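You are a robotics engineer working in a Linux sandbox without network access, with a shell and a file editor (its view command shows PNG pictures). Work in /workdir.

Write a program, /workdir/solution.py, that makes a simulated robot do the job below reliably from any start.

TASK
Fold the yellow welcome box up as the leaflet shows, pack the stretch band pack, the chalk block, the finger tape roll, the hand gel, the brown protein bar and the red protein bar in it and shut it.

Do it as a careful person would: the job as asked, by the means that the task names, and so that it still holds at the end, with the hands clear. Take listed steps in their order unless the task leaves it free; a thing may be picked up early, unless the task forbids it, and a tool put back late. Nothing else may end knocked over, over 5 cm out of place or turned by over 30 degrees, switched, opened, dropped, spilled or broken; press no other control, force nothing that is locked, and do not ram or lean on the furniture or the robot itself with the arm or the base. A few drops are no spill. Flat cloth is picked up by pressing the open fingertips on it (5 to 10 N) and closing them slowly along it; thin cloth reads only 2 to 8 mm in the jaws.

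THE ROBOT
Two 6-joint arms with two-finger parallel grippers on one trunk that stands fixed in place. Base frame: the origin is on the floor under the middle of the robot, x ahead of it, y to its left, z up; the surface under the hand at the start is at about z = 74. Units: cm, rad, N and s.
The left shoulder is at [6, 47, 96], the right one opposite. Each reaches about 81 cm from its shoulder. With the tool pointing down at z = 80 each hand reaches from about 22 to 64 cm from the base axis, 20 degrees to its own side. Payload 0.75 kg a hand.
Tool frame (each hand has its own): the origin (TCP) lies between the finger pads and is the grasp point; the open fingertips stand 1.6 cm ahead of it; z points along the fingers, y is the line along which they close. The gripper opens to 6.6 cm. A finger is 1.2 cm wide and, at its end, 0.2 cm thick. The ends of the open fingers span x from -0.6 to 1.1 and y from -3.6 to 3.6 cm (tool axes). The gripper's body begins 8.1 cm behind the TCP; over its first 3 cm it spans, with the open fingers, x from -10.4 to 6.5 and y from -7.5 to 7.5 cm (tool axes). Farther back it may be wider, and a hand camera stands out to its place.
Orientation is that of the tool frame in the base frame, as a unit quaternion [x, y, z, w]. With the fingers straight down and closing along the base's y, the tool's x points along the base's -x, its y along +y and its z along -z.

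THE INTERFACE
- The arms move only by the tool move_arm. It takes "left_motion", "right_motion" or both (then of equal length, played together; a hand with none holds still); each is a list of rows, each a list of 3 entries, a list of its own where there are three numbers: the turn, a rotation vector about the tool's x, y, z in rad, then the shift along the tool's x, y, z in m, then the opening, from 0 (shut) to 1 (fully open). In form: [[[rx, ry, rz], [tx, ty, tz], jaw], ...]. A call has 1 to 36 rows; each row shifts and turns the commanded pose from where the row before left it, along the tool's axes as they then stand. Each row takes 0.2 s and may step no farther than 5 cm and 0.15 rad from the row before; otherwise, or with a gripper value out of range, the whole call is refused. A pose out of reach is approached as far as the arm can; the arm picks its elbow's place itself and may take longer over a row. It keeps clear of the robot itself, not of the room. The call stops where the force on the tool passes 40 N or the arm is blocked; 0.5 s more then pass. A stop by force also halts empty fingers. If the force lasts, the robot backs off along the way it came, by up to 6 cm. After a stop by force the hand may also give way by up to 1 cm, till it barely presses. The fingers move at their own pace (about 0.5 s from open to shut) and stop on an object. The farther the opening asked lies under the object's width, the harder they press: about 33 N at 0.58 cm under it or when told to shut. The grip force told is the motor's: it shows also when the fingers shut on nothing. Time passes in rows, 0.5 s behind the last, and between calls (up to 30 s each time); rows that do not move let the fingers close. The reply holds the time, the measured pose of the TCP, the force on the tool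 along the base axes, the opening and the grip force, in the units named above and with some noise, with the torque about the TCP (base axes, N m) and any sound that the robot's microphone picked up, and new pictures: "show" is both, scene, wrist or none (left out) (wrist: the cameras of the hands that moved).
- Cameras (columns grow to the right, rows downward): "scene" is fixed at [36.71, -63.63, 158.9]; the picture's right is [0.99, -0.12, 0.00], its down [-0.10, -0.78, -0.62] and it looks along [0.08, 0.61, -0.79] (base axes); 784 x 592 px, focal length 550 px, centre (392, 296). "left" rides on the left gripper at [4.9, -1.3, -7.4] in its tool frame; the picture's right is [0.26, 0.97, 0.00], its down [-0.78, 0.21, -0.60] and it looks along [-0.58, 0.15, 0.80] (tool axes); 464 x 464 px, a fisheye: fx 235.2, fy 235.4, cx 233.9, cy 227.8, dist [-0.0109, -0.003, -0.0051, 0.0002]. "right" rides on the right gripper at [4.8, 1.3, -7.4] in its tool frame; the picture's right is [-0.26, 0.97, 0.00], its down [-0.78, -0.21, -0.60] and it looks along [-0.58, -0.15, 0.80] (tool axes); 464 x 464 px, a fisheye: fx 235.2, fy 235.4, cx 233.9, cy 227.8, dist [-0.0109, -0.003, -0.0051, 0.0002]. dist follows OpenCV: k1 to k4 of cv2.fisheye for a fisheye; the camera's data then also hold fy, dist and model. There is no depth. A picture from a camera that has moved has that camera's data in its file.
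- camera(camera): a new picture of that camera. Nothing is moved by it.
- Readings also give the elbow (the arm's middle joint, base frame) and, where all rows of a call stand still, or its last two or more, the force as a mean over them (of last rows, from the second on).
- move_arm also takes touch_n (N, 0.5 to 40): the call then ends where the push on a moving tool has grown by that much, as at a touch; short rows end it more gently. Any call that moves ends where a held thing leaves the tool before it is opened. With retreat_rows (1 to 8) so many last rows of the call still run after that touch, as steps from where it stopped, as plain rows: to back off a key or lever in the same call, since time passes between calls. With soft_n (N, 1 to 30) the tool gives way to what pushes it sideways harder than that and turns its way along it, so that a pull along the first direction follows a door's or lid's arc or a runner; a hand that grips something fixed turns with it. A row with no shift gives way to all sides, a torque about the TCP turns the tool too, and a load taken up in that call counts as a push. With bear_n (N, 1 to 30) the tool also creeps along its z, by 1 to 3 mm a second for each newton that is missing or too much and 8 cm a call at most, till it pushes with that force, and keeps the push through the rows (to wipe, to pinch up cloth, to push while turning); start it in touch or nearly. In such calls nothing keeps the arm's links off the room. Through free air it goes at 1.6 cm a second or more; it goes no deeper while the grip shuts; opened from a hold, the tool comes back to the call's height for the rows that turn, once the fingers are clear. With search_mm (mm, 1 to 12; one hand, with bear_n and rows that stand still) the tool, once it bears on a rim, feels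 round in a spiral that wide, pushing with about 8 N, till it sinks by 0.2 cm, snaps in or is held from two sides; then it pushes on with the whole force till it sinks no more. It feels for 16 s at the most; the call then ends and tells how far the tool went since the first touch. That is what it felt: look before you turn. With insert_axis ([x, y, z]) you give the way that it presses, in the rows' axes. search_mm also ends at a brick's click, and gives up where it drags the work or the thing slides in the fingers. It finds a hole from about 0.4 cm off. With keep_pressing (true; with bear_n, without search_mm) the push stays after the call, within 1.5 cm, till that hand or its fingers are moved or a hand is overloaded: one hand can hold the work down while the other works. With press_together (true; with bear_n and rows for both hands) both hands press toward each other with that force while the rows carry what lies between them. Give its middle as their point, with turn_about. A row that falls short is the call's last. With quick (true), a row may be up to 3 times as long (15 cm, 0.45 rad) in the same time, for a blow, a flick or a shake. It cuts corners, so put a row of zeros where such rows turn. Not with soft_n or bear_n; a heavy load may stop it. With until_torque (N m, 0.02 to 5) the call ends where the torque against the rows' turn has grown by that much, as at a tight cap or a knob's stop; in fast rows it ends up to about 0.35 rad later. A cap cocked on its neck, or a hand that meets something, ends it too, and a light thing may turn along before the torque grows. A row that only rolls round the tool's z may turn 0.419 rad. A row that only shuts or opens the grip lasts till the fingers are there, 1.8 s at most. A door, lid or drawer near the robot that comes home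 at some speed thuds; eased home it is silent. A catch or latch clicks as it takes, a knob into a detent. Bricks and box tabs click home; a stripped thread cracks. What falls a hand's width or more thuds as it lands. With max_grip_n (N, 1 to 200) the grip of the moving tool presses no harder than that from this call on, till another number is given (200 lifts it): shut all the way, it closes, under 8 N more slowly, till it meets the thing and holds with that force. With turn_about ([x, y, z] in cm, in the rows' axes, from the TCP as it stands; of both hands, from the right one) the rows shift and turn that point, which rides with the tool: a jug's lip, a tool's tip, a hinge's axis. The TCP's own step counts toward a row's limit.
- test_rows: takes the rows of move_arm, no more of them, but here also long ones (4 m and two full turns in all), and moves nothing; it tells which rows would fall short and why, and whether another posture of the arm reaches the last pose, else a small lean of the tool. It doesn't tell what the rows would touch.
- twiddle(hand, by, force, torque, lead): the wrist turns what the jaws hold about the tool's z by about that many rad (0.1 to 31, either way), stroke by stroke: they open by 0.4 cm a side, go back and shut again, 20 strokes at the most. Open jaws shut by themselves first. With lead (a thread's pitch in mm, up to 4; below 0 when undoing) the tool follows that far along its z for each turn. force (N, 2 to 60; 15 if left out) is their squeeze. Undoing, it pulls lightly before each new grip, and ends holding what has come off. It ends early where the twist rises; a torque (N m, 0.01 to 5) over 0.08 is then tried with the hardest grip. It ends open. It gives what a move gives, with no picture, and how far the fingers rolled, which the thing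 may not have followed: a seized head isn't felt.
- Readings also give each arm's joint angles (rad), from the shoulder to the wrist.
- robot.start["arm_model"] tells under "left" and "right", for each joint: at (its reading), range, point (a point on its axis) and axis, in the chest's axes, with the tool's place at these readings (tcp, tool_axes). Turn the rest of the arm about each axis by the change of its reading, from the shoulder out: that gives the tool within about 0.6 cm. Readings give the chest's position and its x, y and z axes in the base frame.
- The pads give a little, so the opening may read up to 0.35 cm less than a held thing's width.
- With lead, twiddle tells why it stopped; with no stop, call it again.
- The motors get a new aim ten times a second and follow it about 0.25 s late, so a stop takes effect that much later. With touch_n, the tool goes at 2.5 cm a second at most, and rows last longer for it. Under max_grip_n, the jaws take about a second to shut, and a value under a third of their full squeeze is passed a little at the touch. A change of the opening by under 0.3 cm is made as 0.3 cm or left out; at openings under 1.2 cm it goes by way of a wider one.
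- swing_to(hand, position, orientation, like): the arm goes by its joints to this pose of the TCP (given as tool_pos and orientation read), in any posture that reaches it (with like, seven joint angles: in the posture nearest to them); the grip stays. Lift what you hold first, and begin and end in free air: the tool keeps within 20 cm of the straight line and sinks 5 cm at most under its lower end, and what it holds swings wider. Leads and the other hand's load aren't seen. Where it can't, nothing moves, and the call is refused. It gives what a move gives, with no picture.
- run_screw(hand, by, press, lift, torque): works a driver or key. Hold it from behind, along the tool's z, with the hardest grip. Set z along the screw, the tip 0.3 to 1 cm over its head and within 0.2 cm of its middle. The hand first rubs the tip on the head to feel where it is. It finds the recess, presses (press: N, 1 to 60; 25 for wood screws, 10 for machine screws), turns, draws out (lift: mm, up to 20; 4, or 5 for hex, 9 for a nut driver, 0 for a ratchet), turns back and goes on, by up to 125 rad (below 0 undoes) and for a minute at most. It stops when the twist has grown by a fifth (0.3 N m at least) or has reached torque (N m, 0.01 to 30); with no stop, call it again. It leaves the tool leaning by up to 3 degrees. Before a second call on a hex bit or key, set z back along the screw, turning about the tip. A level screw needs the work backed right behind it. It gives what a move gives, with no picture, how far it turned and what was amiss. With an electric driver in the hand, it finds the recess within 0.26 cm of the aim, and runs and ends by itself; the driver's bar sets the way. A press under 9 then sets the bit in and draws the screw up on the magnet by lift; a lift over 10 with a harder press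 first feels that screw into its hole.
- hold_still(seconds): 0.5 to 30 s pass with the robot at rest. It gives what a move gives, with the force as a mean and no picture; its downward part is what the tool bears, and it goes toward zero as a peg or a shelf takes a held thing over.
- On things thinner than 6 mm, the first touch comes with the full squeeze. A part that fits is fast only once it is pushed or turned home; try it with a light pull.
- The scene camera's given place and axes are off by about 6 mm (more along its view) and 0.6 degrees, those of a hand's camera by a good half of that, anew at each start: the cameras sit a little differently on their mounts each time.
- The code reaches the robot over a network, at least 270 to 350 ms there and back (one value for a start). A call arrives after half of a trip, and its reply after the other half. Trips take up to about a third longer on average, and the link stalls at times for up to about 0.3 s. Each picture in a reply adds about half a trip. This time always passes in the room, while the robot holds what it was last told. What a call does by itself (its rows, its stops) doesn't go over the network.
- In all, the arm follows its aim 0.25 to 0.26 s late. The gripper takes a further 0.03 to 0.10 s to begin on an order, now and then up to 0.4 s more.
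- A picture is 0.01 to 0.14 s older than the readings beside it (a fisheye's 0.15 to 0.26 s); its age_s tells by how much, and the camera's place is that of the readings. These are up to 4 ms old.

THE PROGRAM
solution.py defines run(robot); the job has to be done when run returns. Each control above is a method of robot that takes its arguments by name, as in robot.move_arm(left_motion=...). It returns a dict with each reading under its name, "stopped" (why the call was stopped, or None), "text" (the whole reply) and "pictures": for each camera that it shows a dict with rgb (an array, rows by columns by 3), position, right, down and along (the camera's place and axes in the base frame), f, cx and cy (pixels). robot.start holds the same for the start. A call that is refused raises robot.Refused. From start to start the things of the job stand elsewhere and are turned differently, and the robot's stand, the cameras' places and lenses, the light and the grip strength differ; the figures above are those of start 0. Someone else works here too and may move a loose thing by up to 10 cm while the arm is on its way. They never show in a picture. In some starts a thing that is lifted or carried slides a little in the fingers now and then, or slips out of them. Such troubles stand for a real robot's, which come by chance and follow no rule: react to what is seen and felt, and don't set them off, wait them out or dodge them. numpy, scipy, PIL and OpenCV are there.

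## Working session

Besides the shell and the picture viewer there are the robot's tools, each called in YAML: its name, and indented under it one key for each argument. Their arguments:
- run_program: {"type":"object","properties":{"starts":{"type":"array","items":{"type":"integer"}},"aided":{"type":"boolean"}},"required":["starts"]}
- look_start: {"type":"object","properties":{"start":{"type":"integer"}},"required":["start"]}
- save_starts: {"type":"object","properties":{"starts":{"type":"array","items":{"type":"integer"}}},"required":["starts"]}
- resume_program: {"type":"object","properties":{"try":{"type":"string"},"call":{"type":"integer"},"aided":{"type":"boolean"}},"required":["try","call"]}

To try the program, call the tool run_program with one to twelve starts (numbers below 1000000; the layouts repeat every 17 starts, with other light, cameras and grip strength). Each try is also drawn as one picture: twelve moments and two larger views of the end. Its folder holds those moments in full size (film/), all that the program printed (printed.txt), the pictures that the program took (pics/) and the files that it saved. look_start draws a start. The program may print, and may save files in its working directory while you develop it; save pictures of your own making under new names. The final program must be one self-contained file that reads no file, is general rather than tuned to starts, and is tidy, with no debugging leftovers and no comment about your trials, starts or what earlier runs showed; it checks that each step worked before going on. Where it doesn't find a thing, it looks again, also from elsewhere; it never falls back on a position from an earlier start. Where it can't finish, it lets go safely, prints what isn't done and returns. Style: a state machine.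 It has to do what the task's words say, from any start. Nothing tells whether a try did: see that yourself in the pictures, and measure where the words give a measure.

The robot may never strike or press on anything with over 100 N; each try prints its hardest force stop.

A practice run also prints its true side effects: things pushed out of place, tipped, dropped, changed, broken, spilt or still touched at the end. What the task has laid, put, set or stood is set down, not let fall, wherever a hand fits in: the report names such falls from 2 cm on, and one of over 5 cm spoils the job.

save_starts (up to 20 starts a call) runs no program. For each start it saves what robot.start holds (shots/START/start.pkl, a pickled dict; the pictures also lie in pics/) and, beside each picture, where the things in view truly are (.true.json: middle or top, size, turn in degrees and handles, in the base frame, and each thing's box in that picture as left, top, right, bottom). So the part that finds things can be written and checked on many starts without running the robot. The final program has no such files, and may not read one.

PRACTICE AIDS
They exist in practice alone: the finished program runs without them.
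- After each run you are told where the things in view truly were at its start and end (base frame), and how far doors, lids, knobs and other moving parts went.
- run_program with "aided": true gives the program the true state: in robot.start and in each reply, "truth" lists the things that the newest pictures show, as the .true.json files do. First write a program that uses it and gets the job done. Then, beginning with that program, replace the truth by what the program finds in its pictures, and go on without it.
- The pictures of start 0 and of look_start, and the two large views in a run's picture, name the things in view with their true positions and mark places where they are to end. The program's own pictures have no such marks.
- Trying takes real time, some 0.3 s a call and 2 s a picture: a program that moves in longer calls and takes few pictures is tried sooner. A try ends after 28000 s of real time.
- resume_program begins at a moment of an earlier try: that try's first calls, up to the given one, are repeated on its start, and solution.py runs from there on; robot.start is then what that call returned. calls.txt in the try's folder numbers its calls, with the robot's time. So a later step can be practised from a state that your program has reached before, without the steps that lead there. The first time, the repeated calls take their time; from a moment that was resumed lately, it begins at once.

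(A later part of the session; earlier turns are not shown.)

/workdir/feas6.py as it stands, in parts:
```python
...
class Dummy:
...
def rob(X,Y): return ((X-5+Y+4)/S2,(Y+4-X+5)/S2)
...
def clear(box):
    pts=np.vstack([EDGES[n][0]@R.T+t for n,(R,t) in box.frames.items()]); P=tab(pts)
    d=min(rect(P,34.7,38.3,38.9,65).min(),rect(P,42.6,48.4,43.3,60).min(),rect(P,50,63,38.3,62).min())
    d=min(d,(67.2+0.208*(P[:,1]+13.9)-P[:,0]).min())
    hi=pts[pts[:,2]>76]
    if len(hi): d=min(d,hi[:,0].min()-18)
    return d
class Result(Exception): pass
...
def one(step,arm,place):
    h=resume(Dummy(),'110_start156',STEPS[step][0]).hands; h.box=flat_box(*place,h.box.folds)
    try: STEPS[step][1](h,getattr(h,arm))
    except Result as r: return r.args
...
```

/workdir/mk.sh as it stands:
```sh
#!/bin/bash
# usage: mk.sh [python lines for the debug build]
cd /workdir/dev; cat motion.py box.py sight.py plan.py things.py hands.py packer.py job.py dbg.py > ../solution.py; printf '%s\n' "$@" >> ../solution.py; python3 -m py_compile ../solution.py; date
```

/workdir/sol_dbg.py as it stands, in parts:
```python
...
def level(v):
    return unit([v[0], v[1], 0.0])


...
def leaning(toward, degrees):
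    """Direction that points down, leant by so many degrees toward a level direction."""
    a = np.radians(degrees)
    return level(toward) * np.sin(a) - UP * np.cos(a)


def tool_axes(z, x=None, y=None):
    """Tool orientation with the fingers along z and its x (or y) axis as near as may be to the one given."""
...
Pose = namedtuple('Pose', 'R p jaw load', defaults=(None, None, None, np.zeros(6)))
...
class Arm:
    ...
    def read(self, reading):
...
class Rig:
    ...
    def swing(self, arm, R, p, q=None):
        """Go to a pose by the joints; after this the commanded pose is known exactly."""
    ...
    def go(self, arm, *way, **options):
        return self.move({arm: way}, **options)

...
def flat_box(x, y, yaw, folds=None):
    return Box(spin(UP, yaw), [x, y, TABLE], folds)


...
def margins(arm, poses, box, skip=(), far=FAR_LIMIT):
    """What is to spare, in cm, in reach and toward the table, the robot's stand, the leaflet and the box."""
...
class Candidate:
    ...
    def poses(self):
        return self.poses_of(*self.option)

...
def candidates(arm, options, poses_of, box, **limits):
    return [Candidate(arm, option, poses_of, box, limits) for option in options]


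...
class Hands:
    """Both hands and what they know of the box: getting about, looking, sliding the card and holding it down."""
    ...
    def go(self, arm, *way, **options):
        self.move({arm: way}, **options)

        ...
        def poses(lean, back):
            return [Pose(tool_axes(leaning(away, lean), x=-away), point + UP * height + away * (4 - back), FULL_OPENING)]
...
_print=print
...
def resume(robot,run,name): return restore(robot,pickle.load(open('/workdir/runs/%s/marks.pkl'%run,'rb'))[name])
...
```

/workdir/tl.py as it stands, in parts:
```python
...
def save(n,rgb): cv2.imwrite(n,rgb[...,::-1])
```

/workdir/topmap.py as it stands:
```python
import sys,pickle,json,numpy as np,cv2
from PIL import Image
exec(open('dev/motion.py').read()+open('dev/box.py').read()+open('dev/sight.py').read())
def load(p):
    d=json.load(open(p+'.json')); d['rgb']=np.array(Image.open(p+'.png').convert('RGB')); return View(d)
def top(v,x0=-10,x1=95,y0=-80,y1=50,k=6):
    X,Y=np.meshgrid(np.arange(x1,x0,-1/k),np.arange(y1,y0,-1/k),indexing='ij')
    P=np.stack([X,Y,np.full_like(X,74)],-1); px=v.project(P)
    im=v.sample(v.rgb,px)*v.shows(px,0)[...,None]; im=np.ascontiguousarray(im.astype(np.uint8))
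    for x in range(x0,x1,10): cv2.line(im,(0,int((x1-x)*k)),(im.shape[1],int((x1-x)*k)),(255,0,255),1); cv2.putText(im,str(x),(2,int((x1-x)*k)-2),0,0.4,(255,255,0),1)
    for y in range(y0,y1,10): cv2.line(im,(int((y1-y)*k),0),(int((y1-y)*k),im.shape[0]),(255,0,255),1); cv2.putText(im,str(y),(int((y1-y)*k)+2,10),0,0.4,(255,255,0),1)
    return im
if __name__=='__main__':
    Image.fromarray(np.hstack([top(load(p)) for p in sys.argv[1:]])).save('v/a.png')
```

```bash
cd /workdir && cat > feas7.py <<'E'
exec(open('feas6.py').read().split("if __name__")[0])
def stw2(self, arm, options, poses, skip, dislike, panel, unease, force, later=None):
    works=candidates(arm,options,lambda *o:poses(*o,count=6),self.box,skip=skip,far=99)
    works=sorted(works,key=lambda w:-w.spare)[:4]
    raise Result(works[0].spare,[(w.option,np.round(margins(arm,w.poses,self.box,skip=skip,far=99),1).tolist(),w.followable) for w in works[:2]])
Hands.set_to_work=stw2
for arm in('left','right'):
  for X,Y,yaw in ((29,27,0),(31,26,-5),(31,27,-15),(34,27,-20),(38,27,-30),(42,27,-30),(44,28,-45),(48,28,-45),(50,27,-60),(53,24,-75),(55,21,-90),(55,22,-105)):
    place=(*rob(X,Y),yaw); _print(arm,X,Y,np.round(place,1),'%.1f'%clear(flat_box(*place,resume(Dummy(),'110_start156','crease_lid_flaps3').hands.box.folds)),one('nw',arm,place)[1])
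E
python3 feas7.py
```

```text
left 29 27 [38.9  4.9  0. ] 1.8 [((1.8, 10, 15, 1), [-2.7, 3.2, -2.7, 63.0, 3.2], False), ((1.8, 10, 15, -1), [-2.2, 3.0, -2.7, 62.9, 1.9], False)]
left 31 26 [39.6  2.8 -5. ] 0.5 [((1.8, 10, 20, 1), [-2.3, 3.2, -2.7, 64.0, 2.5], False), ((1.8, 10, 20, -1), [-1.8, 2.9, -2.7, 63.7, 0.8], False)]
left 31 27 [ 40.3   3.5 -15. ] 0.0 [((1.8, 10, 10, 1), [-2.3, 3.3, -2.6, 66.9, 3.9], False), ((1.8, 10, 15, 1), [-1.3, 3.2, -2.7, 66.8, 3.2], False)]
left 34 27 [ 42.4   1.4 -20. ] 0.3 [((1.8, 10, 15, 1), [-2.2, 3.2, -2.7, 66.3, 3.2], False), ((1.8, 10, 15, -1), [-1.8, 3.0, -2.7, 65.9, 1.9], False)]
left 38 27 [ 45.3  -1.4 -30. ] 2.8 [((1.8, 10, 45, 1), [0.5, 2.2, -1.0, 63.5, -0.3], False), ((1.8, 10, 40, 1), [0.1, 2.6, -1.5, 64.2, 0.2], False)]
left 42 27 [ 48.1  -4.2 -30. ] 0.1 [((1.8, 15, 45, 1), [-1.4, 2.1, 1.3, 61.7, -0.3], False), ((1.8, 15, 40, -1), [-1.5, 1.8, 1.2, 59.0, -1.6], False)]
left 44 28 [ 50.2  -4.9 -45. ] 1.6 [((1.8, 15, 40, 1), [-1.0, 2.3, 3.1, 61.8, 0.2], False), ((1.8, 15, 35, -1), [-1.0, 2.1, 3.1, 58.4, -0.6], False)]
left 48 28 [ 53.   -7.8 -45. ] 1.6 [((1.8, 15, 35, -1), [-3.7, 2.1, 5.9, 55.6, -0.6], False), ((1.8, 15, 40, 1), [-3.7, 2.3, 6.0, 58.9, 0.2], False)]
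left 50 27 [ 53.7  -9.9 -60. ] 2.3 [((1.8, 15, 15, 1), [-2.9, 3.0, 3.0, 63.6, 3.2], False), ((1.8, 15, 10, -1), [-2.9, 2.9, 3.5, 61.2, 3.1], False)]
left 53 24 [ 53.7 -14.1 -75. ] 2.2 [((0, 15, 15, 1), [-1.7, 3.0, 0.1, 68.6, 4.3], False), ((0, 15, 10, -1), [-1.7, 2.9, -1.4, 69.3, 4.1], False)]
left 55 21 [ 53.  -17.7 -90. ] 3.0 [((1.8, 15, 30, 1), [1.0, 2.7, 2.2, 68.8, 2.6], True), ((0, 15, 20, 1), [0.9, 3.0, 1.6, 68.5, 3.5], True)]
left 55 22 [  53.7  -17.  -105. ] 2.6 [((0, 10, 20, 1), [3.9, 3.2, 4.8, 63.2, 3.4], True), ((0, 10, 15, 1), [3.1, 3.2, 5.6, 61.8, 4.2], True)]
right 29 27 [38.9  4.9  0. ] 1.8 [((1.8, 10, 5, 1), [13.9, 3.2, -2.5, 63.0, 5.5], True), ((0, 10, 5, 1), [14.9, 3.2, -2.5, 63.0, 5.5], True)]
right 31 26 [39.6  2.8 -5. ] 0.5 [((1.8, 10, 5, 1), [15.2, 3.2, -2.5, 64.0, 5.5], True), ((0, 10, 5, 1), [16.2, 3.2, -2.5, 64.2, 5.5], True)]
right 31 27 [ 40.3   3.5 -15. ] 0.0 [((1.8, 10, 5, 1), [14.7, 3.2, -2.5, 66.8, 5.5], True), ((0, 10, 5, 1), [15.9, 3.2, -2.5, 67.2, 5.5], True)]
right 34 27 [ 42.4   1.4 -20. ] 0.3 [((1.8, 10, 5, 1), [15.0, 3.2, -2.5, 66.3, 5.5], True), ((0, 10, 5, 1), [16.3, 3.2, -2.5, 66.9, 5.5], True)]
right 38 27 [ 45.3  -1.4 -30. ] 2.8 [((1.8, 10, 5, 1), [14.9, 3.2, -2.5, 66.6, 5.5], True), ((0, 10, 5, 1), [16.1, 3.2, -2.5, 67.5, 5.5], True)]
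right 42 27 [ 48.1  -4.2 -30. ] 0.1 [((1.8, 10, 0, 1), [14.4, 3.2, -1.7, 63.7, 4.7], True), ((1.8, 10, 5, 1), [15.4, 3.2, -1.9, 63.8, 5.5], True)]
right 44 28 [ 50.2  -4.9 -45. ] 1.6 [((1.8, 10, 0, 1), [10.9, 3.2, -0.5, 65.7, 4.7], True), ((1.8, 10, 5, 1), [11.9, 3.2, -0.9, 65.7, 5.5], True)]
right 48 28 [ 53.   -7.8 -45. ] 1.6 [((1.8, 10, 0, 1), [11.8, 3.2, 2.3, 62.8, 4.7], True), ((1.8, 10, 5, 1), [12.7, 3.2, 2.0, 62.9, 5.5], True)]
right 50 27 [ 53.7  -9.9 -60. ] 2.3 [((1.8, 10, 0, 1), [8.6, 3.2, 2.9, 62.9, 4.7], True), ((1.8, 10, 5, 1), [9.4, 3.2, 2.5, 64.0, 5.5], True)]
right 53 24 [ 53.7 -14.1 -75. ] 2.2 [((1.8, 10, 5, 1), [7.2, 3.2, 3.5, 63.6, 5.5], True), ((1.8, 10, 0, 1), [6.5, 3.2, 3.9, 62.6, 4.7], True)]
right 55 21 [ 53.  -17.7 -90. ] 3.0 [((1.8, 10, 10, 1), [5.3, 3.3, 4.9, 63.7, 6.1], True), ((1.8, 10, 15, 1), [5.9, 3.2, 4.1, 65.2, 5.2], True)]
right 55 22 [  53.7  -17.  -105. ] 2.6 [((1.8, 10, 35, 1), [1.0, 2.8, 4.7, 63.0, 1.6], True), ((0, 10, 35, 1), [1.1, 2.8, 3.0, 64.7, 0.8], True)]
```

```bash
cd /workdir && cat > dev/x7.py <<'E'
def SCRIPT(job):
    h=job.hands; r=job.robot
    for arm,pts in ((h.right,((30,-45,98),(28,-66,98),(50,-22,98))),(h.left,((45,10,98),(55,30,98)))):
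        for p in pts:
            p=np.array(p,float); R=tool_axes(leaning(p-arm.kin.shoulder,20),x=-level(p-arm.kin.shoulder))
            h.rig.swing(arm,R,p); h.rig.go(arm,Pose(R,p,6.6),show='wrist')
E
./mk.sh "$(cat dev/x7.py)"
```

```text
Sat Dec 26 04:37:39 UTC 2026
```

run_program:
  starts: [6]

```text
start 6: the program ran to its end; ended at 15 s after 10 calls; force stops 0; side effects: none; picture: runs/114_start6/film.png
truly, at the start (base frame, cm): yellow welcome box middle [27.8, -27.5, 74.1], turned 130.0 degrees; stretch band pack middle [58.0, 0.4, 75.0], turned -52.0 degrees; yellow welcome box inside top [27.7, -27.6, 74.3], turned 130.0 degrees; chalk block middle [53.7, -7.7, 75.1], turned -145.0 degrees; finger tape roll middle [64.0, -9.6, 75.2], turned -128.0 degrees; hand gel middle [52.1, -18.4, 75.0], turned -43.0 degrees; brown protein bar middle [38.8, -1.3, 74.9], turned -34.0 degrees; red protein bar middle [45.5, 1.5, 74.9], turned -38.0 degrees; yellow welcome box left side middle [36.4, -37.7, 74.1], turned to 0.0 degrees (shut 90.0, open 0.0); yellow welcome box left front ear middle [45.0, -30.5, 74.1], turned to -0.0 degrees (shut 90.0, open 0.0); box leaflet middle [59.5, -46.1, 87.3], turned -146.0 degrees; yellow welcome box left back ear middle [27.8, -45.0, 74.1], turned to 0.0 degrees (shut 90.0, open 0.0); yellow welcome box front wall middle [36.5, -20.1, 74.1], turned to -0.0 degrees (shut 90.0, open 0.0); yellow welcome box right front ear middle [27.8, -10.0, 74.1], turned to -0.0 degrees (shut 90.0, open 0.0); yellow welcome box back wall middle [19.0, -34.8, 74.1], turned to -0.0 degrees (shut 90.0, open 0.0); yellow welcome box wall top middle [38.9, -18.1, 74.1], turned to -0.0 degrees (shut 90.0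, open 0.0)
truly, at the end (base frame, cm): yellow welcome box middle [27.8, -27.5, 74.1], turned 130.0 degrees; stretch band pack middle [58.0, 0.4, 75.0], turned -52.0 degrees; yellow welcome box inside top [27.7, -27.6, 74.3], turned 130.0 degrees; chalk block middle [53.7, -7.7, 75.1], turned -145.0 degrees; finger tape roll middle [64.0, -9.6, 75.2], turned -128.0 degrees; hand gel middle [52.1, -18.4, 75.0], turned -43.0 degrees; brown protein bar middle [38.8, -1.3, 74.9], turned -34.0 degrees; red protein bar middle [45.5, 1.5, 74.9], turned -38.0 degrees; yellow welcome box left front ear middle [45.0, -30.5, 74.1], turned to -0.0 degrees (shut 90.0, open 0.0); dumbbell bar middle [62.6, 18.0, 76.1], turned 44.0 degrees; yellow welcome box inner wall middle [41.2, -16.2, 74.1], turned to -0.0 degrees (shut 90.0, open 0.0); yellow welcome box wall top middle [38.9, -18.1, 74.1], turned to -0.0 degrees (shut 90.0, open 0.0); yellow welcome box front wall middle [36.5, -20.1, 74.1], turned to -0.0 degrees (shut 90.0, open 0.0); box leaflet middle [59.5, -46.1, 87.3], turned -146.0 degrees; yellow welcome box left side middle [36.4, -37.7, 74.1], turned to 0.0 degrees (shut 90.0, open 0.0); small yellow plate middle [68.6, -4.2, 78.6], turned 0.0 degrees
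truly, parts that move: yellow welcome box left side turns from 90 (shut) to 0 (open) degrees: 0 at the start, 0 to 0 on the way, 0 at the end; yellow welcome box left front ear turns from 90 (shut) to 0 (open) degrees: -0 at the start, -0 to -0 on the way, -0 at the end; yellow welcome box left back ear turns from 90 (shut) to 0 (open) degrees: 0 at the start, 0 to 0 on the way, 0 at the end; yellow welcome box front wall turns from 90 (shut) to 0 (open) degrees: -0 at the start, -0 to -0 on the way, -0 at the end; yellow welcome box right front ear turns from 90 (shut) to 0 (open) degrees: -0 at the start, -0 to -0 on the way, -0 at the end; yellow welcome box back wall turns from 90 (shut) to 0 (open) degrees: -0 at the start, -0 to -0 on the way, -0 at the end; yellow welcome box wall top turns from 90 (shut) to 0 (open) degrees: -0 at the start, -0 to -0 on the way, -0 at the end; yellow welcome box left lid wing turns from 90 (shut) to 0 (open) degrees: 0 at the start, 0 to 0 on the way, 0 at the end
```

```bash
cd /workdir && ls runs/114_start6/pics/*.png && python3 - <<'E'
import glob
exec(open('topmap.py').read().split("if __name__")[0])
ps=sorted(p[:-4] for p in glob.glob('runs/114_start6/pics/*.png') if '000_' not in p)
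vs=[load(p) for p in ps]
k=6; x0,x1,y0,y1=0,90,-100,60
ims=[top(v,x0,x1,y0,y1,k) for v in vs]
X,Y=np.meshgrid(np.arange(x1,x0,-1/k),np.arange(y1,y0,-1/k),indexing='ij')
d=np.array([np.hypot(X-v.eye[0],Y-v.eye[1])+1e3*(im.sum(-1)==0) for v,im in zip(vs,ims)]).argmin(0)
out=np.take_along_axis(np.array(ims),d[None,...,None],0)[0]
row=np.hstack([cv2.resize(v.rgb,(192,192)) for v in vs])
Image.fromarray(np.vstack([out,row])).save('v/a.png')
E
```

```text
runs/114_start6/pics/000_left.png
runs/114_start6/pics/000_right.png
runs/114_start6/pics/000_scene.png
runs/114_start6/pics/002_right.png
runs/114_start6/pics/004_right.png
runs/114_start6/pics/007_right.png
runs/114_start6/pics/010_left.png
runs/114_start6/pics/012_left.png
```

View /workdir/v/a.png

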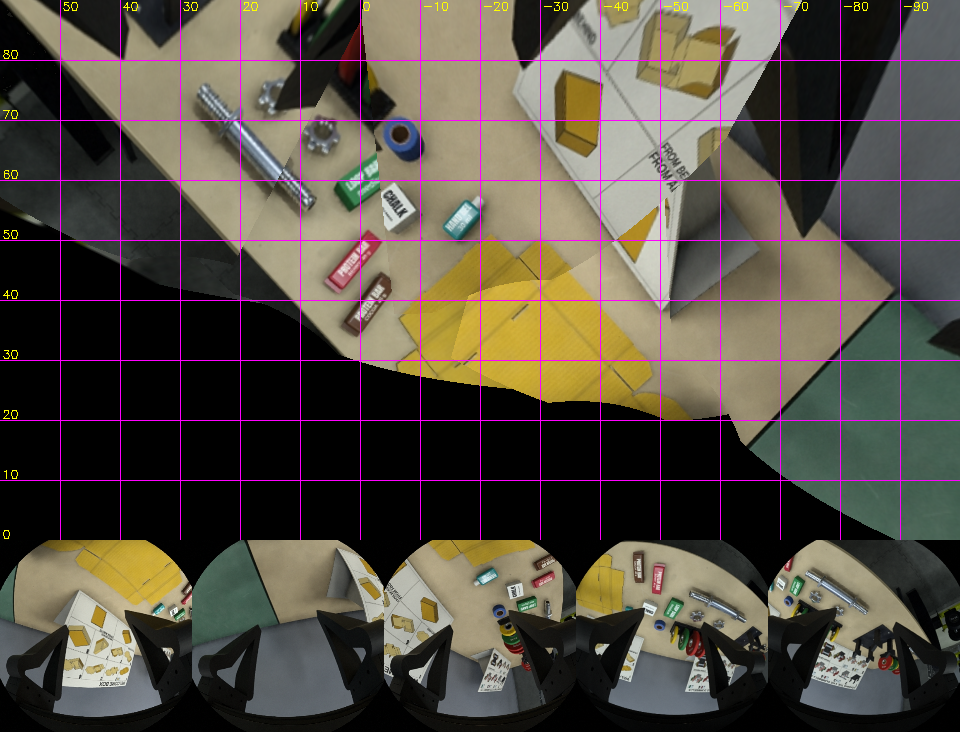

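```bash
cd /workdir && python3 - <<'E'
exec(open('topmap.py').read().split("if __name__")[0])
ims=[top(load(f'shots/{s}/pics/000_scene'),55,100,-40,40,3) for s in range(17) if s!=6]
Image.fromarray(np.vstack([np.hstack(ims[i:i+4]) for i in range(0,16,4)])).save('v/a.png')
E
```

```text
(no output)
```

View /workdir/v/a.png

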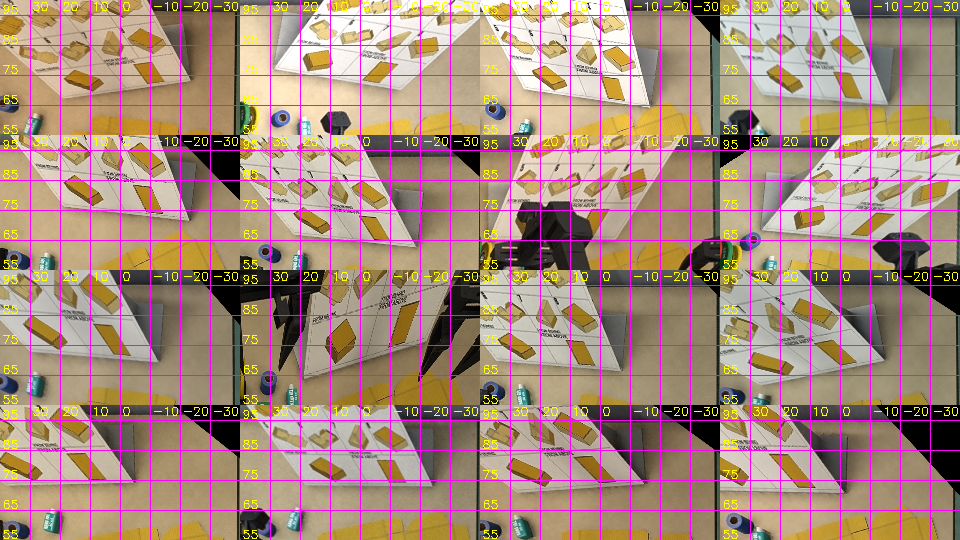

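```bash
cd /workdir && ./fin.sh && cmp solution.py solution_111.py && echo same && wc -l dev/*.py && cat fin.sh mk.sh
```

```text
 1910 11543 95560 ../solution.py
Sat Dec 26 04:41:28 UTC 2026
same
    73 dev/base0.py
   127 dev/box.py
   146 dev/dbg.py
    27 dev/e1.py
    35 dev/e10.py
    29 dev/e11.py
    20 dev/e12.py
    11 dev/e2.py
    24 dev/e3.py
     7 dev/e4.py
    11 dev/e5.py
    17 dev/e6.py
    12 dev/e7.py
    13 dev/e8.py
    20 dev/e9.py
   581 dev/hands.py
   207 dev/hands_old1.py
   580 dev/hands_old10.py
   273 dev/hands_old2.py
   321 dev/hands_old3.py
   390 dev/hands_old4.py
   490 dev/hands_old5.py
   524 dev/hands_old6.py
   556 dev/hands_old7.py
   562 dev/hands_old8.py
   580 dev/hands_old9.py
   208 dev/job.py
    24 dev/kin0.py
   285 dev/motion.py
    72 dev/p1.py
   200 dev/packer.py
   129 dev/packer_old1.py
   186 dev/packer_old2.py
   189 dev/packer_old3.py
   171 dev/plan.py
    70 dev/prim0.py
   237 dev/sight.py
   233 dev/sight_old1.py
   101 dev/things.py
    71 dev/things_old1.py
    72 dev/things_old2.py
    96 dev/things_old3.py
    26 dev/x1.py
    19 dev/x2.py
    20 dev/x3.py
     3 dev/x4.py
    19 dev/x5.py
     2 dev/x6.py
     6 dev/x7.py
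  8075 total
#!/bin/bash
cd /workdir/dev; cat motion.py box.py sight.py plan.py things.py hands.py packer.py job.py > ../solution.py; python3 -m py_compile ../solution.py; wc ../solution.py; date
#!/bin/bash
# usage: mk.sh [python lines for the debug build]
cd /workdir/dev; cat motion.py box.py sight.py plan.py things.py hands.py packer.py job.py dbg.py > ../solution.py; printf '%s\n' "$@" >> ../solution.py; python3 -m py_compile ../solution.py; date
```

```bash
cd /workdir && cat dev/motion.py dev/box.py
```

```text
from collections import namedtuple
from functools import cached_property
from itertools import combinations, product
from types import MappingProxyType

import numpy as np
import cv2
from scipy.optimize import least_squares
from scipy.spatial.transform import Rotation

UP = np.array([0.0, 0.0, 1.0])
TABLE = 74.0
FULL_OPENING = 6.6


class Setback(Exception):
    """A step did not go as planned and may be tried again."""


def unit(v):
    v = np.asarray(v, float)
    return v / max(np.linalg.norm(v), 1e-12)


def level(v):
    return unit([v[0], v[1], 0.0])


def apart(a, b):
    return np.linalg.norm((a - b)[:2])


def rot(v):
    return cv2.Rodrigues(np.asarray(v, float))[0]


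def rotvec(R):
    return Rotation.from_matrix(R).as_rotvec()


def spin(axis, degrees):
    return rot(unit(axis) * np.radians(degrees))


def leaning(toward, degrees):
    """Direction that points down, leant by so many degrees toward a level direction."""
    a = np.radians(degrees)
    return level(toward) * np.sin(a) - UP * np.cos(a)


def tool_axes(z, x=None, y=None):
    """Tool orientation with the fingers along z and its x (or y) axis as near as may be to the one given."""
    z = unit(z)
    if x is None:
        x = np.cross(y, z)
    x = unit(x - z * np.dot(x, z))
    return np.stack([x, np.cross(z, x), z], 1)


Pose = namedtuple('Pose', 'R p jaw load', defaults=(None, None, None, np.zeros(6)))


def lowest_corner(R, y=0.0):
    """The lowest point of a fingertip's end, in the tool's axes."""
    return np.array([0.42 - 0.52 * np.clip(R[2, 0] / 0.1, -1, 1), y, 1.6])


def touching(R, point, jaw=0.0, finger=0, force=(0, 0, 0)):
    """The pose in which a fingertip (-1, 1, or 0 for both) lies at a point and pushes with a force."""
    reach = R @ lowest_corner(R, finger * jaw / 2)
    return Pose(R, point - reach, jaw, np.r_[force, np.cross(reach, force)])


def raised(pose, height):
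    return Pose(pose.R, pose.p + UP * height, pose.jaw)


class Kinematics:
    JOINTS = [0, 1, 3, 4, 5, 6]
    WEIGHT = np.array([1, 1, 1, 20, 20, 20.0])

    def __init__(self, model, chest):
        j = self.JOINTS
        self.q0 = np.array(model['at'])[j]
        self.limits = np.array(model['range'])[j]
        self.points = np.array(model['point'])[j] + chest
        self.axes = np.array([unit(a) for a in np.array(model['axis'])[j]])
        self.p0 = np.array(model['tcp']) + chest
        self.R0 = Rotation.from_matrix(np.array(model['tool_axes']).T).as_matrix()
        self.shoulder = self.points[1]

    def chain(self, q):
        R, t, axes, points = np.eye(3), np.zeros(3), [], []
        for a, c, dq in zip(self.axes, self.points, q - self.q0):
            axes.append(R @ a)
            points.append(R @ c + t)
            r = rot(a * dq)
            t = R @ (c - r @ c) + t
            R = R @ r
        return R @ self.R0, R @ self.p0 + t, np.array(axes), np.array(points)

    def forward(self, q):
        return self.chain(q)[:2]

    def jacobian(self, q):
        _, p, axes, points = self.chain(q)
        return np.vstack([np.cross(axes, p - points).T, axes.T])

    def inverse(self, R, p, q):
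        """Joint angles near q for a tool pose, and how far they miss it."""
        q = np.array(q, float)
        for _ in range(40):
            R1, p1, axes, points = self.chain(q)
            e = np.r_[p - p1, cv2.Rodrigues(R @ R1.T)[0].ravel()] * self.WEIGHT
            if np.linalg.norm(e) < 2e-3:
                break
            J = np.vstack([np.cross(axes, p1 - points).T, axes.T]) * self.WEIGHT[:, None]
            d = np.linalg.solve(J.T @ J + 0.1 * np.eye(6), J.T @ e)
            q = np.clip(q + d * min(1.0, 0.4 / np.abs(d).max()), self.limits[:, 0], self.limits[:, 1])
        return q, float(np.linalg.norm(e))

    def solve(self, R, p):
        """Joint angles for a tool pose in the usual posture, elbow up and wrist bent down."""
        x, y, _ = p - R[:, 2] * 20 - self.shoulder
        return self.inverse(R, p, [np.arctan2(y, x) * self.axes[0, 2], 0.6, 1.0, 0.0, 1.3, 0.0])


class Arm:
    """One arm. Rows are planned in joint space, so that sag and friction lag can be made up for."""
    FRICTION = np.array([5.4, 12.5, 6.8, 2.5, 1.5, 4.0]) / 1000
    SAG = np.array([0.0, 22.0, 9.0, 0.0, 0.0, 0.0]) / 1000
    STIFFNESS = np.array([70, 285, 165, 40, 60, 15.0]) * 100

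    def __init__(self, name, reading):
        self.name = name
        self.kin = Kinematics(reading['arm_model'][name], np.array(reading['chest position']))
        self.offset = np.zeros(6)
        self.camera_shift, self.camera_turn, self.table_tint = np.zeros(3), np.eye(3), None
        self.read(reading)
        self.jaw = self.opening
        self.load = np.zeros(6)
        self.sense = np.zeros(6)
        self.bias = np.zeros(6)
        self.q = self.q_now
        self.aim = self.command = (self.R, self.p)
        self.lost = True

    def read(self, reading):
        n = self.name
        self.told = Rotation.from_quat(reading[n + '_orientation']).as_matrix(), np.array(reading[n + '_tool_pos'], float)
        self.opening = reading[n + '_opening']
        self.force = np.array(reading.get(n + '_mean force', reading[n + '_wrist_force']), float)
        joints = np.array(reading[n + '_joint angles'])[Kinematics.JOINTS]
        self.q_now = self.kin.inverse(*self.told, joints)[0] + self.offset
        self.R, self.p = self.kin.forward(self.q_now)

    @property
    def held_up(self):
        """How far the tool is above where it was sent."""
        return self.p[2] - self.aim[1][2]

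    def view(self, picture):
        """A picture of this arm's camera, put where the camera truly is."""
        view = View(picture)
        R, p = self.told
        view.eye = self.p + self.R @ ((view.eye - p) @ R + self.camera_shift)
        view.R = self.R @ self.camera_turn @ R.T @ view.R
        return view

    def give(self, q, load):
        return self.kin.jacobian(q).T @ load / self.STIFFNESS

    def lead(self, q, p):
        """What has to be added to joint angles q for the arm to come to rest at them, bearing its load."""
        weight = np.ones(6)
        weight[1] = np.linalg.norm((p - self.kin.shoulder)[:2]) / 55
        return weight * (self.FRICTION * self.sense - self.SAG) + self.give(q, self.load) + self.bias - self.offset

    def rebase(self):
        """Take the pose that is read as the one aimed at, with the command left as it is."""
        q_command = self.kin.inverse(*self.command, self.q_now)[0]
        self.bias += q_command - self.q_now - self.lead(self.q_now, self.p)
        self.q, self.aim = self.q_now, (self.R, self.p)

    def relieve(self, most):
        """From the next row on, press with no more than so many newtons where the tool now touches."""
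        excess = max(np.linalg.norm(self.force) - most, 0)
        self.bias += self.give(self.q, np.r_[unit(self.force) * excess, 0, 0, 0])

    def rows(self, way, step, turn):
        """Rows that lead through poses; what a pose leaves open stays as it is."""
        out = []
        for R1, p1, jaw1, load1 in way:
            (R0, p0), jaw0, load0 = self.aim, self.jaw, self.load
            R1 = R0 if R1 is None else R1
            p1 = p0 if p1 is None else np.asarray(p1, float)
            jaw1 = jaw0 if jaw1 is None else jaw1
            w = rotvec(R0.T @ R1)
            n = 1 + int(max(np.linalg.norm(p1 - p0) / step, np.linalg.norm(w) / turn, np.linalg.norm((load1 - load0)[:3]) / 6))
            for t in np.arange(1, n + 1) / n:
                R, p = R0 @ rot(w * t), p0 + (p1 - p0) * t
                q = self.kin.inverse(R, p, self.q)[0]
                self.sense = np.clip(self.sense + (q - self.q) / 0.002, -1, 1)
                self.bias = self.bias * np.exp(-np.linalg.norm(p - self.aim[1]) / 10)
                self.q, self.aim = q, (R, p)
                self.jaw, self.load = jaw0 + (jaw1 - jaw0) * t, load0 + (load1 - load0) * t
                out += self.rows_to(*self.kin.forward(q + self.lead(q, p)))
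        return out

    def rows_to(self, R, p):
        Rc, pc = self.command
        w = rotvec(Rc.T @ R)
        n = int(max(np.linalg.norm(p - pc) / 4.9, np.linalg.norm(w) / 0.145)) + 1
        out = []
        for k in range(n):
            shift = (Rc @ rot(w * k / n)).T @ (p - pc) / n / 100
            out.append([(w / n).tolist(), shift.tolist(), float(np.clip(self.jaw / FULL_OPENING, 0, 1))])
        self.command = (R, p)
        return out


class Rig:
    """Both arms behind one robot interface."""

    def __init__(self, robot):
        self.robot = robot
        self.reply = robot.start
        self.left, self.right = Arm('left', robot.start), Arm('right', robot.start)
        self.arms = (self.left, self.right)
        self.clicks = 0

    def take(self, reply):
        self.reply = reply
        self.clicks += str(reply.get('heard')).count('click')
        for arm in self.arms:
            arm.read(reply)
        return reply

    def swing(self, arm, R, p, q=None):
        """Go to a pose by the joints; after this the commanded pose is known exactly."""
        q = arm.kin.inverse(R, p, arm.q_now if q is None else q)[0] - arm.offset
        R, p = arm.kin.forward(q)
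        self.take(self.robot.swing_to(hand=arm.name, position=[float(c) for c in p],
                                      orientation=Rotation.from_matrix(R).as_quat().tolist(),
                                      like=np.insert(q, 2, 0.0).tolist()))
        arm.command, arm.lost = (R, p), False
        arm.sense = np.sign(q + arm.offset - arm.q)
        arm.rebase()

    def move(self, ways, step=3.5, turn=0.12, rest=0, show=None, **options):
        """Run {arm: waypoints} together. Returns False if the robot stopped the motion."""
        plans = {arm: arm.rows(way, step, turn) for arm, way in ways.items()}
        length = max(len(rows) for rows in plans.values()) + rest
        for arm, rows in plans.items():
            rows += [[[0, 0, 0], [0, 0, 0], rows[-1][2]]] * (length - len(rows))
        for first in range(0, length, 36):
            call = {arm.name + '_motion': rows[first:first + 36] for arm, rows in plans.items()}
            if show and first + 36 >= length:
                call['show'] = show
            reply = self.take(self.robot.move_arm(**call, **options))
            if reply['stopped'] or 'out of reach' in reply['text']:
                for arm in self.arms if 'force' in str(reply['stopped']) else plans:
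                    arm.command, arm.lost, arm.load = arm.told, True, np.zeros(6)
                    arm.rebase()
                return False
        return True

    def go(self, arm, *way, **options):
        return self.move({arm: way}, **options)

    def settle(self, arm, tolerance=0.12, tries=2):
        """Work off what is left of the position error, in free air."""
        R, p = arm.aim
        for _ in range(tries):
            if np.linalg.norm(arm.p - p) < tolerance:
                break
            arm.rebase()
            self.go(arm, Pose(R, p))

    def wait(self, seconds):
        self.take(self.robot.hold_still(seconds=seconds))

    def picture(self, arm):
        self.go(arm, Pose(load=arm.load), show='wrist')
        return self.reply['pictures'][arm.name]


CARD = 0.3
U, V = np.array([1.0, 0.0, 0.0]), np.array([0.0, 1.0, 0.0])


class Panel:
    """A convex piece of the blank, in the flat blank's axes; its hinge runs through pivot, and it lies toward out."""

    def __init__(self, parent, pivot, out, outline):
        self.parent = parent
        self.pivot = np.array([*pivot, CARD / 2])
        self.out = np.array([*out, 0.0])
        self.axis = np.cross(self.out, UP)
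        outline = np.array(outline, float)
        self.outline = outline if cv2.contourArea(outline.astype(np.float32), True) > 0 else outline[::-1]
        along = np.roll(self.outline, -1, 0) - self.outline
        self.normals = along[:, ::-1] * [1, -1] / np.linalg.norm(along, axis=1)[:, None]
        self.offsets = (self.normals * self.outline).sum(1)
        self.width = ((self.outline - pivot) @ np.array(out)).max()

    def covers(self, uv):
        return (uv @ self.normals.T <= self.offsets).all(-1)


def lay_out_blank():
    def strip(half, v0, v1, taper=0.0):
        return [(-half, v0), (half, v0), (half - taper, v1), (taper - half, v1)]

    panels = {'base': Panel(None, (0, 0), (0, 1), strip(10.65, -8.65, 8.65)),
              'front': Panel('base', (0, 8.65), (0, 1), strip(10.8, 8.65, 14.15)),
              'rim': Panel('front', (0, 14.15), (0, 1), strip(10.3, 14.15, 14.81)),
              'inner': Panel('rim', (0, 14.81), (0, 1), strip(10.3, 14.81, 20.15)),
              'back': Panel('base', (0, -8.65), (0, -1), strip(10.8, -8.65, -14.16)),
              'lid': Panel('back', (0, -14.16), (0, -1), strip(10.21, -14.16, -30.48)),
              'tuck': Panel('lid', (0, -30.48), (0, -1), strip(9.7, -30.48, -35.1, 1.0))}
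    for side, s in (('near', -1), ('far', 1)):
        flip = np.array([s, 1])
        panels[side + ' side'] = Panel('base', (s * 10.65, 0), (s, 0),
                                       np.array([(10.65, -8.31), (16.15, -8.31), (16.15, 8.31), (10.65, 8.31)]) * flip)
        panels[side + ' wing'] = Panel('lid', (s * 10.21, -22.3), (s, 0), np.array(
            [(10.21, -14.7), (12.05, -15.4), (13.1, -16.6), (14.05, -18.15), (14.88, -20.2), (14.88, -27.9), (10.21, -29.9)]) * flip)
        panels[side + ' tab'] = Panel('inner', (s * 6.0, 20.15), (0, 1),
                                      np.array([(4.2, 20.15), (7.7, 20.15), (7.5, 20.45), (4.4, 20.45)]) * flip)
        for end, t in (('front', 1), ('back', -1)):
            panels[f'{side} {end} ear'] = Panel(side + ' side', (s * 13.4, t * 8.31), (0, t), np.array(
                [(11.0, 8.31), (16.0, 8.31), (16.0, 12.1), (15.12, 14.3), (11.0, 14.3)]) * [s, t])
    return panels


PANELS = lay_out_blank()


def carried_by(name):
    return [name] + [n for key, panel in PANELS.items() if panel.parent == name for n in carried_by(key)]


def sample_edges(spacing=0.5):
    """Points along every panel's outline: {name: (points, outward normals, whether the edge is a crease)}."""
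    samples = {}
    for name, panel in PANELS.items():
        points, normals = [], []
        for a, b, normal in zip(panel.outline, np.roll(panel.outline, -1, 0), panel.normals):
            n = int(np.linalg.norm(b - a) / spacing)
            points += [a + (b - a) * (k + 0.5) / n for k in range(n)]
            normals += [normal] * n
        points, normals = np.array(points), np.array(normals)
        joined = [other for key, other in PANELS.items() if key == panel.parent or other.parent == name]
        crease = np.any([other.covers(points + normals * 0.02) for other in joined], 0)
        samples[name] = (np.c_[points, np.full(len(points), CARD / 2)], np.c_[normals, np.zeros(len(points))], crease)
    return samples


EDGES = sample_edges()
EDGE_OWNERS = np.array([name for name, (points, _, _) in EDGES.items() for _ in points])


class Box:
    """The box's pose (origin under the middle of its floor, v toward its front) and its folds in degrees."""

    def __init__(self, R, p, folds=None):
        self.R, self.p = np.array(R, float), np.array(p, float)
        self.folds = MappingProxyType({name: 0.0 for name in PANELS} if folds is None else dict(folds))

    def __call__(self, u, v=None, z=0.0):
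        return self.p + self.R @ (u if v is None else np.array([u, v, z], float))

    def folded(self, folds):
        return Box(self.R, self.p, {**self.folds, **folds})

    def around(self):
        """The box a little to each side of its place."""
        return [Box(self.R, self(u, v), self.folds) for u, v in ((0, 3), (0, -3), (3, 0), (-3, 0))]

    @property
    def yaw(self):
        return np.degrees(np.arctan2(self.R[1, 0], self.R[0, 0]))

    @cached_property
    def frames(self):
        """For each panel the turn and shift that take it from the flat blank to where it is."""
        frames = {}
        for name, panel in PANELS.items():
            R, t = frames.get(panel.parent, (self.R, self.p))
            r = spin(panel.axis, self.folds[name])
            frames[name] = (R @ r, R @ (panel.pivot - r @ panel.pivot) + t)
        return frames

    @cached_property
    def heights(self):
        return {name: (PANELS[name].outline @ R[2, :2]).max() + t[2] for name, (R, t) in self.frames.items()}

    @property
    def top(self):
        """The height that a hand has to pass over; a raised lid is gone round instead."""
        lid = carried_by('back') if self.folds['back'] > 35 and self.folds['lid'] < 45 else ()
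        return max(height for name, height in self.heights.items() if name not in lid)

    def depth(self, eye, rays):
        """How far along each ray the first panel lies."""
        nearest = np.full(len(rays), np.inf)
        for name, (R, t) in self.frames.items():
            start, way = (eye - t) @ R, rays @ R
            far = (CARD / 2 - start[2]) / np.where(np.abs(way[:, 2]) < 1e-6, 1e-6, way[:, 2])
            hit = (far > 0) & PANELS[name].covers(start[:2] + way[:, :2] * far[:, None])
            nearest = np.where(hit, np.minimum(nearest, far), nearest)
        return nearest
```

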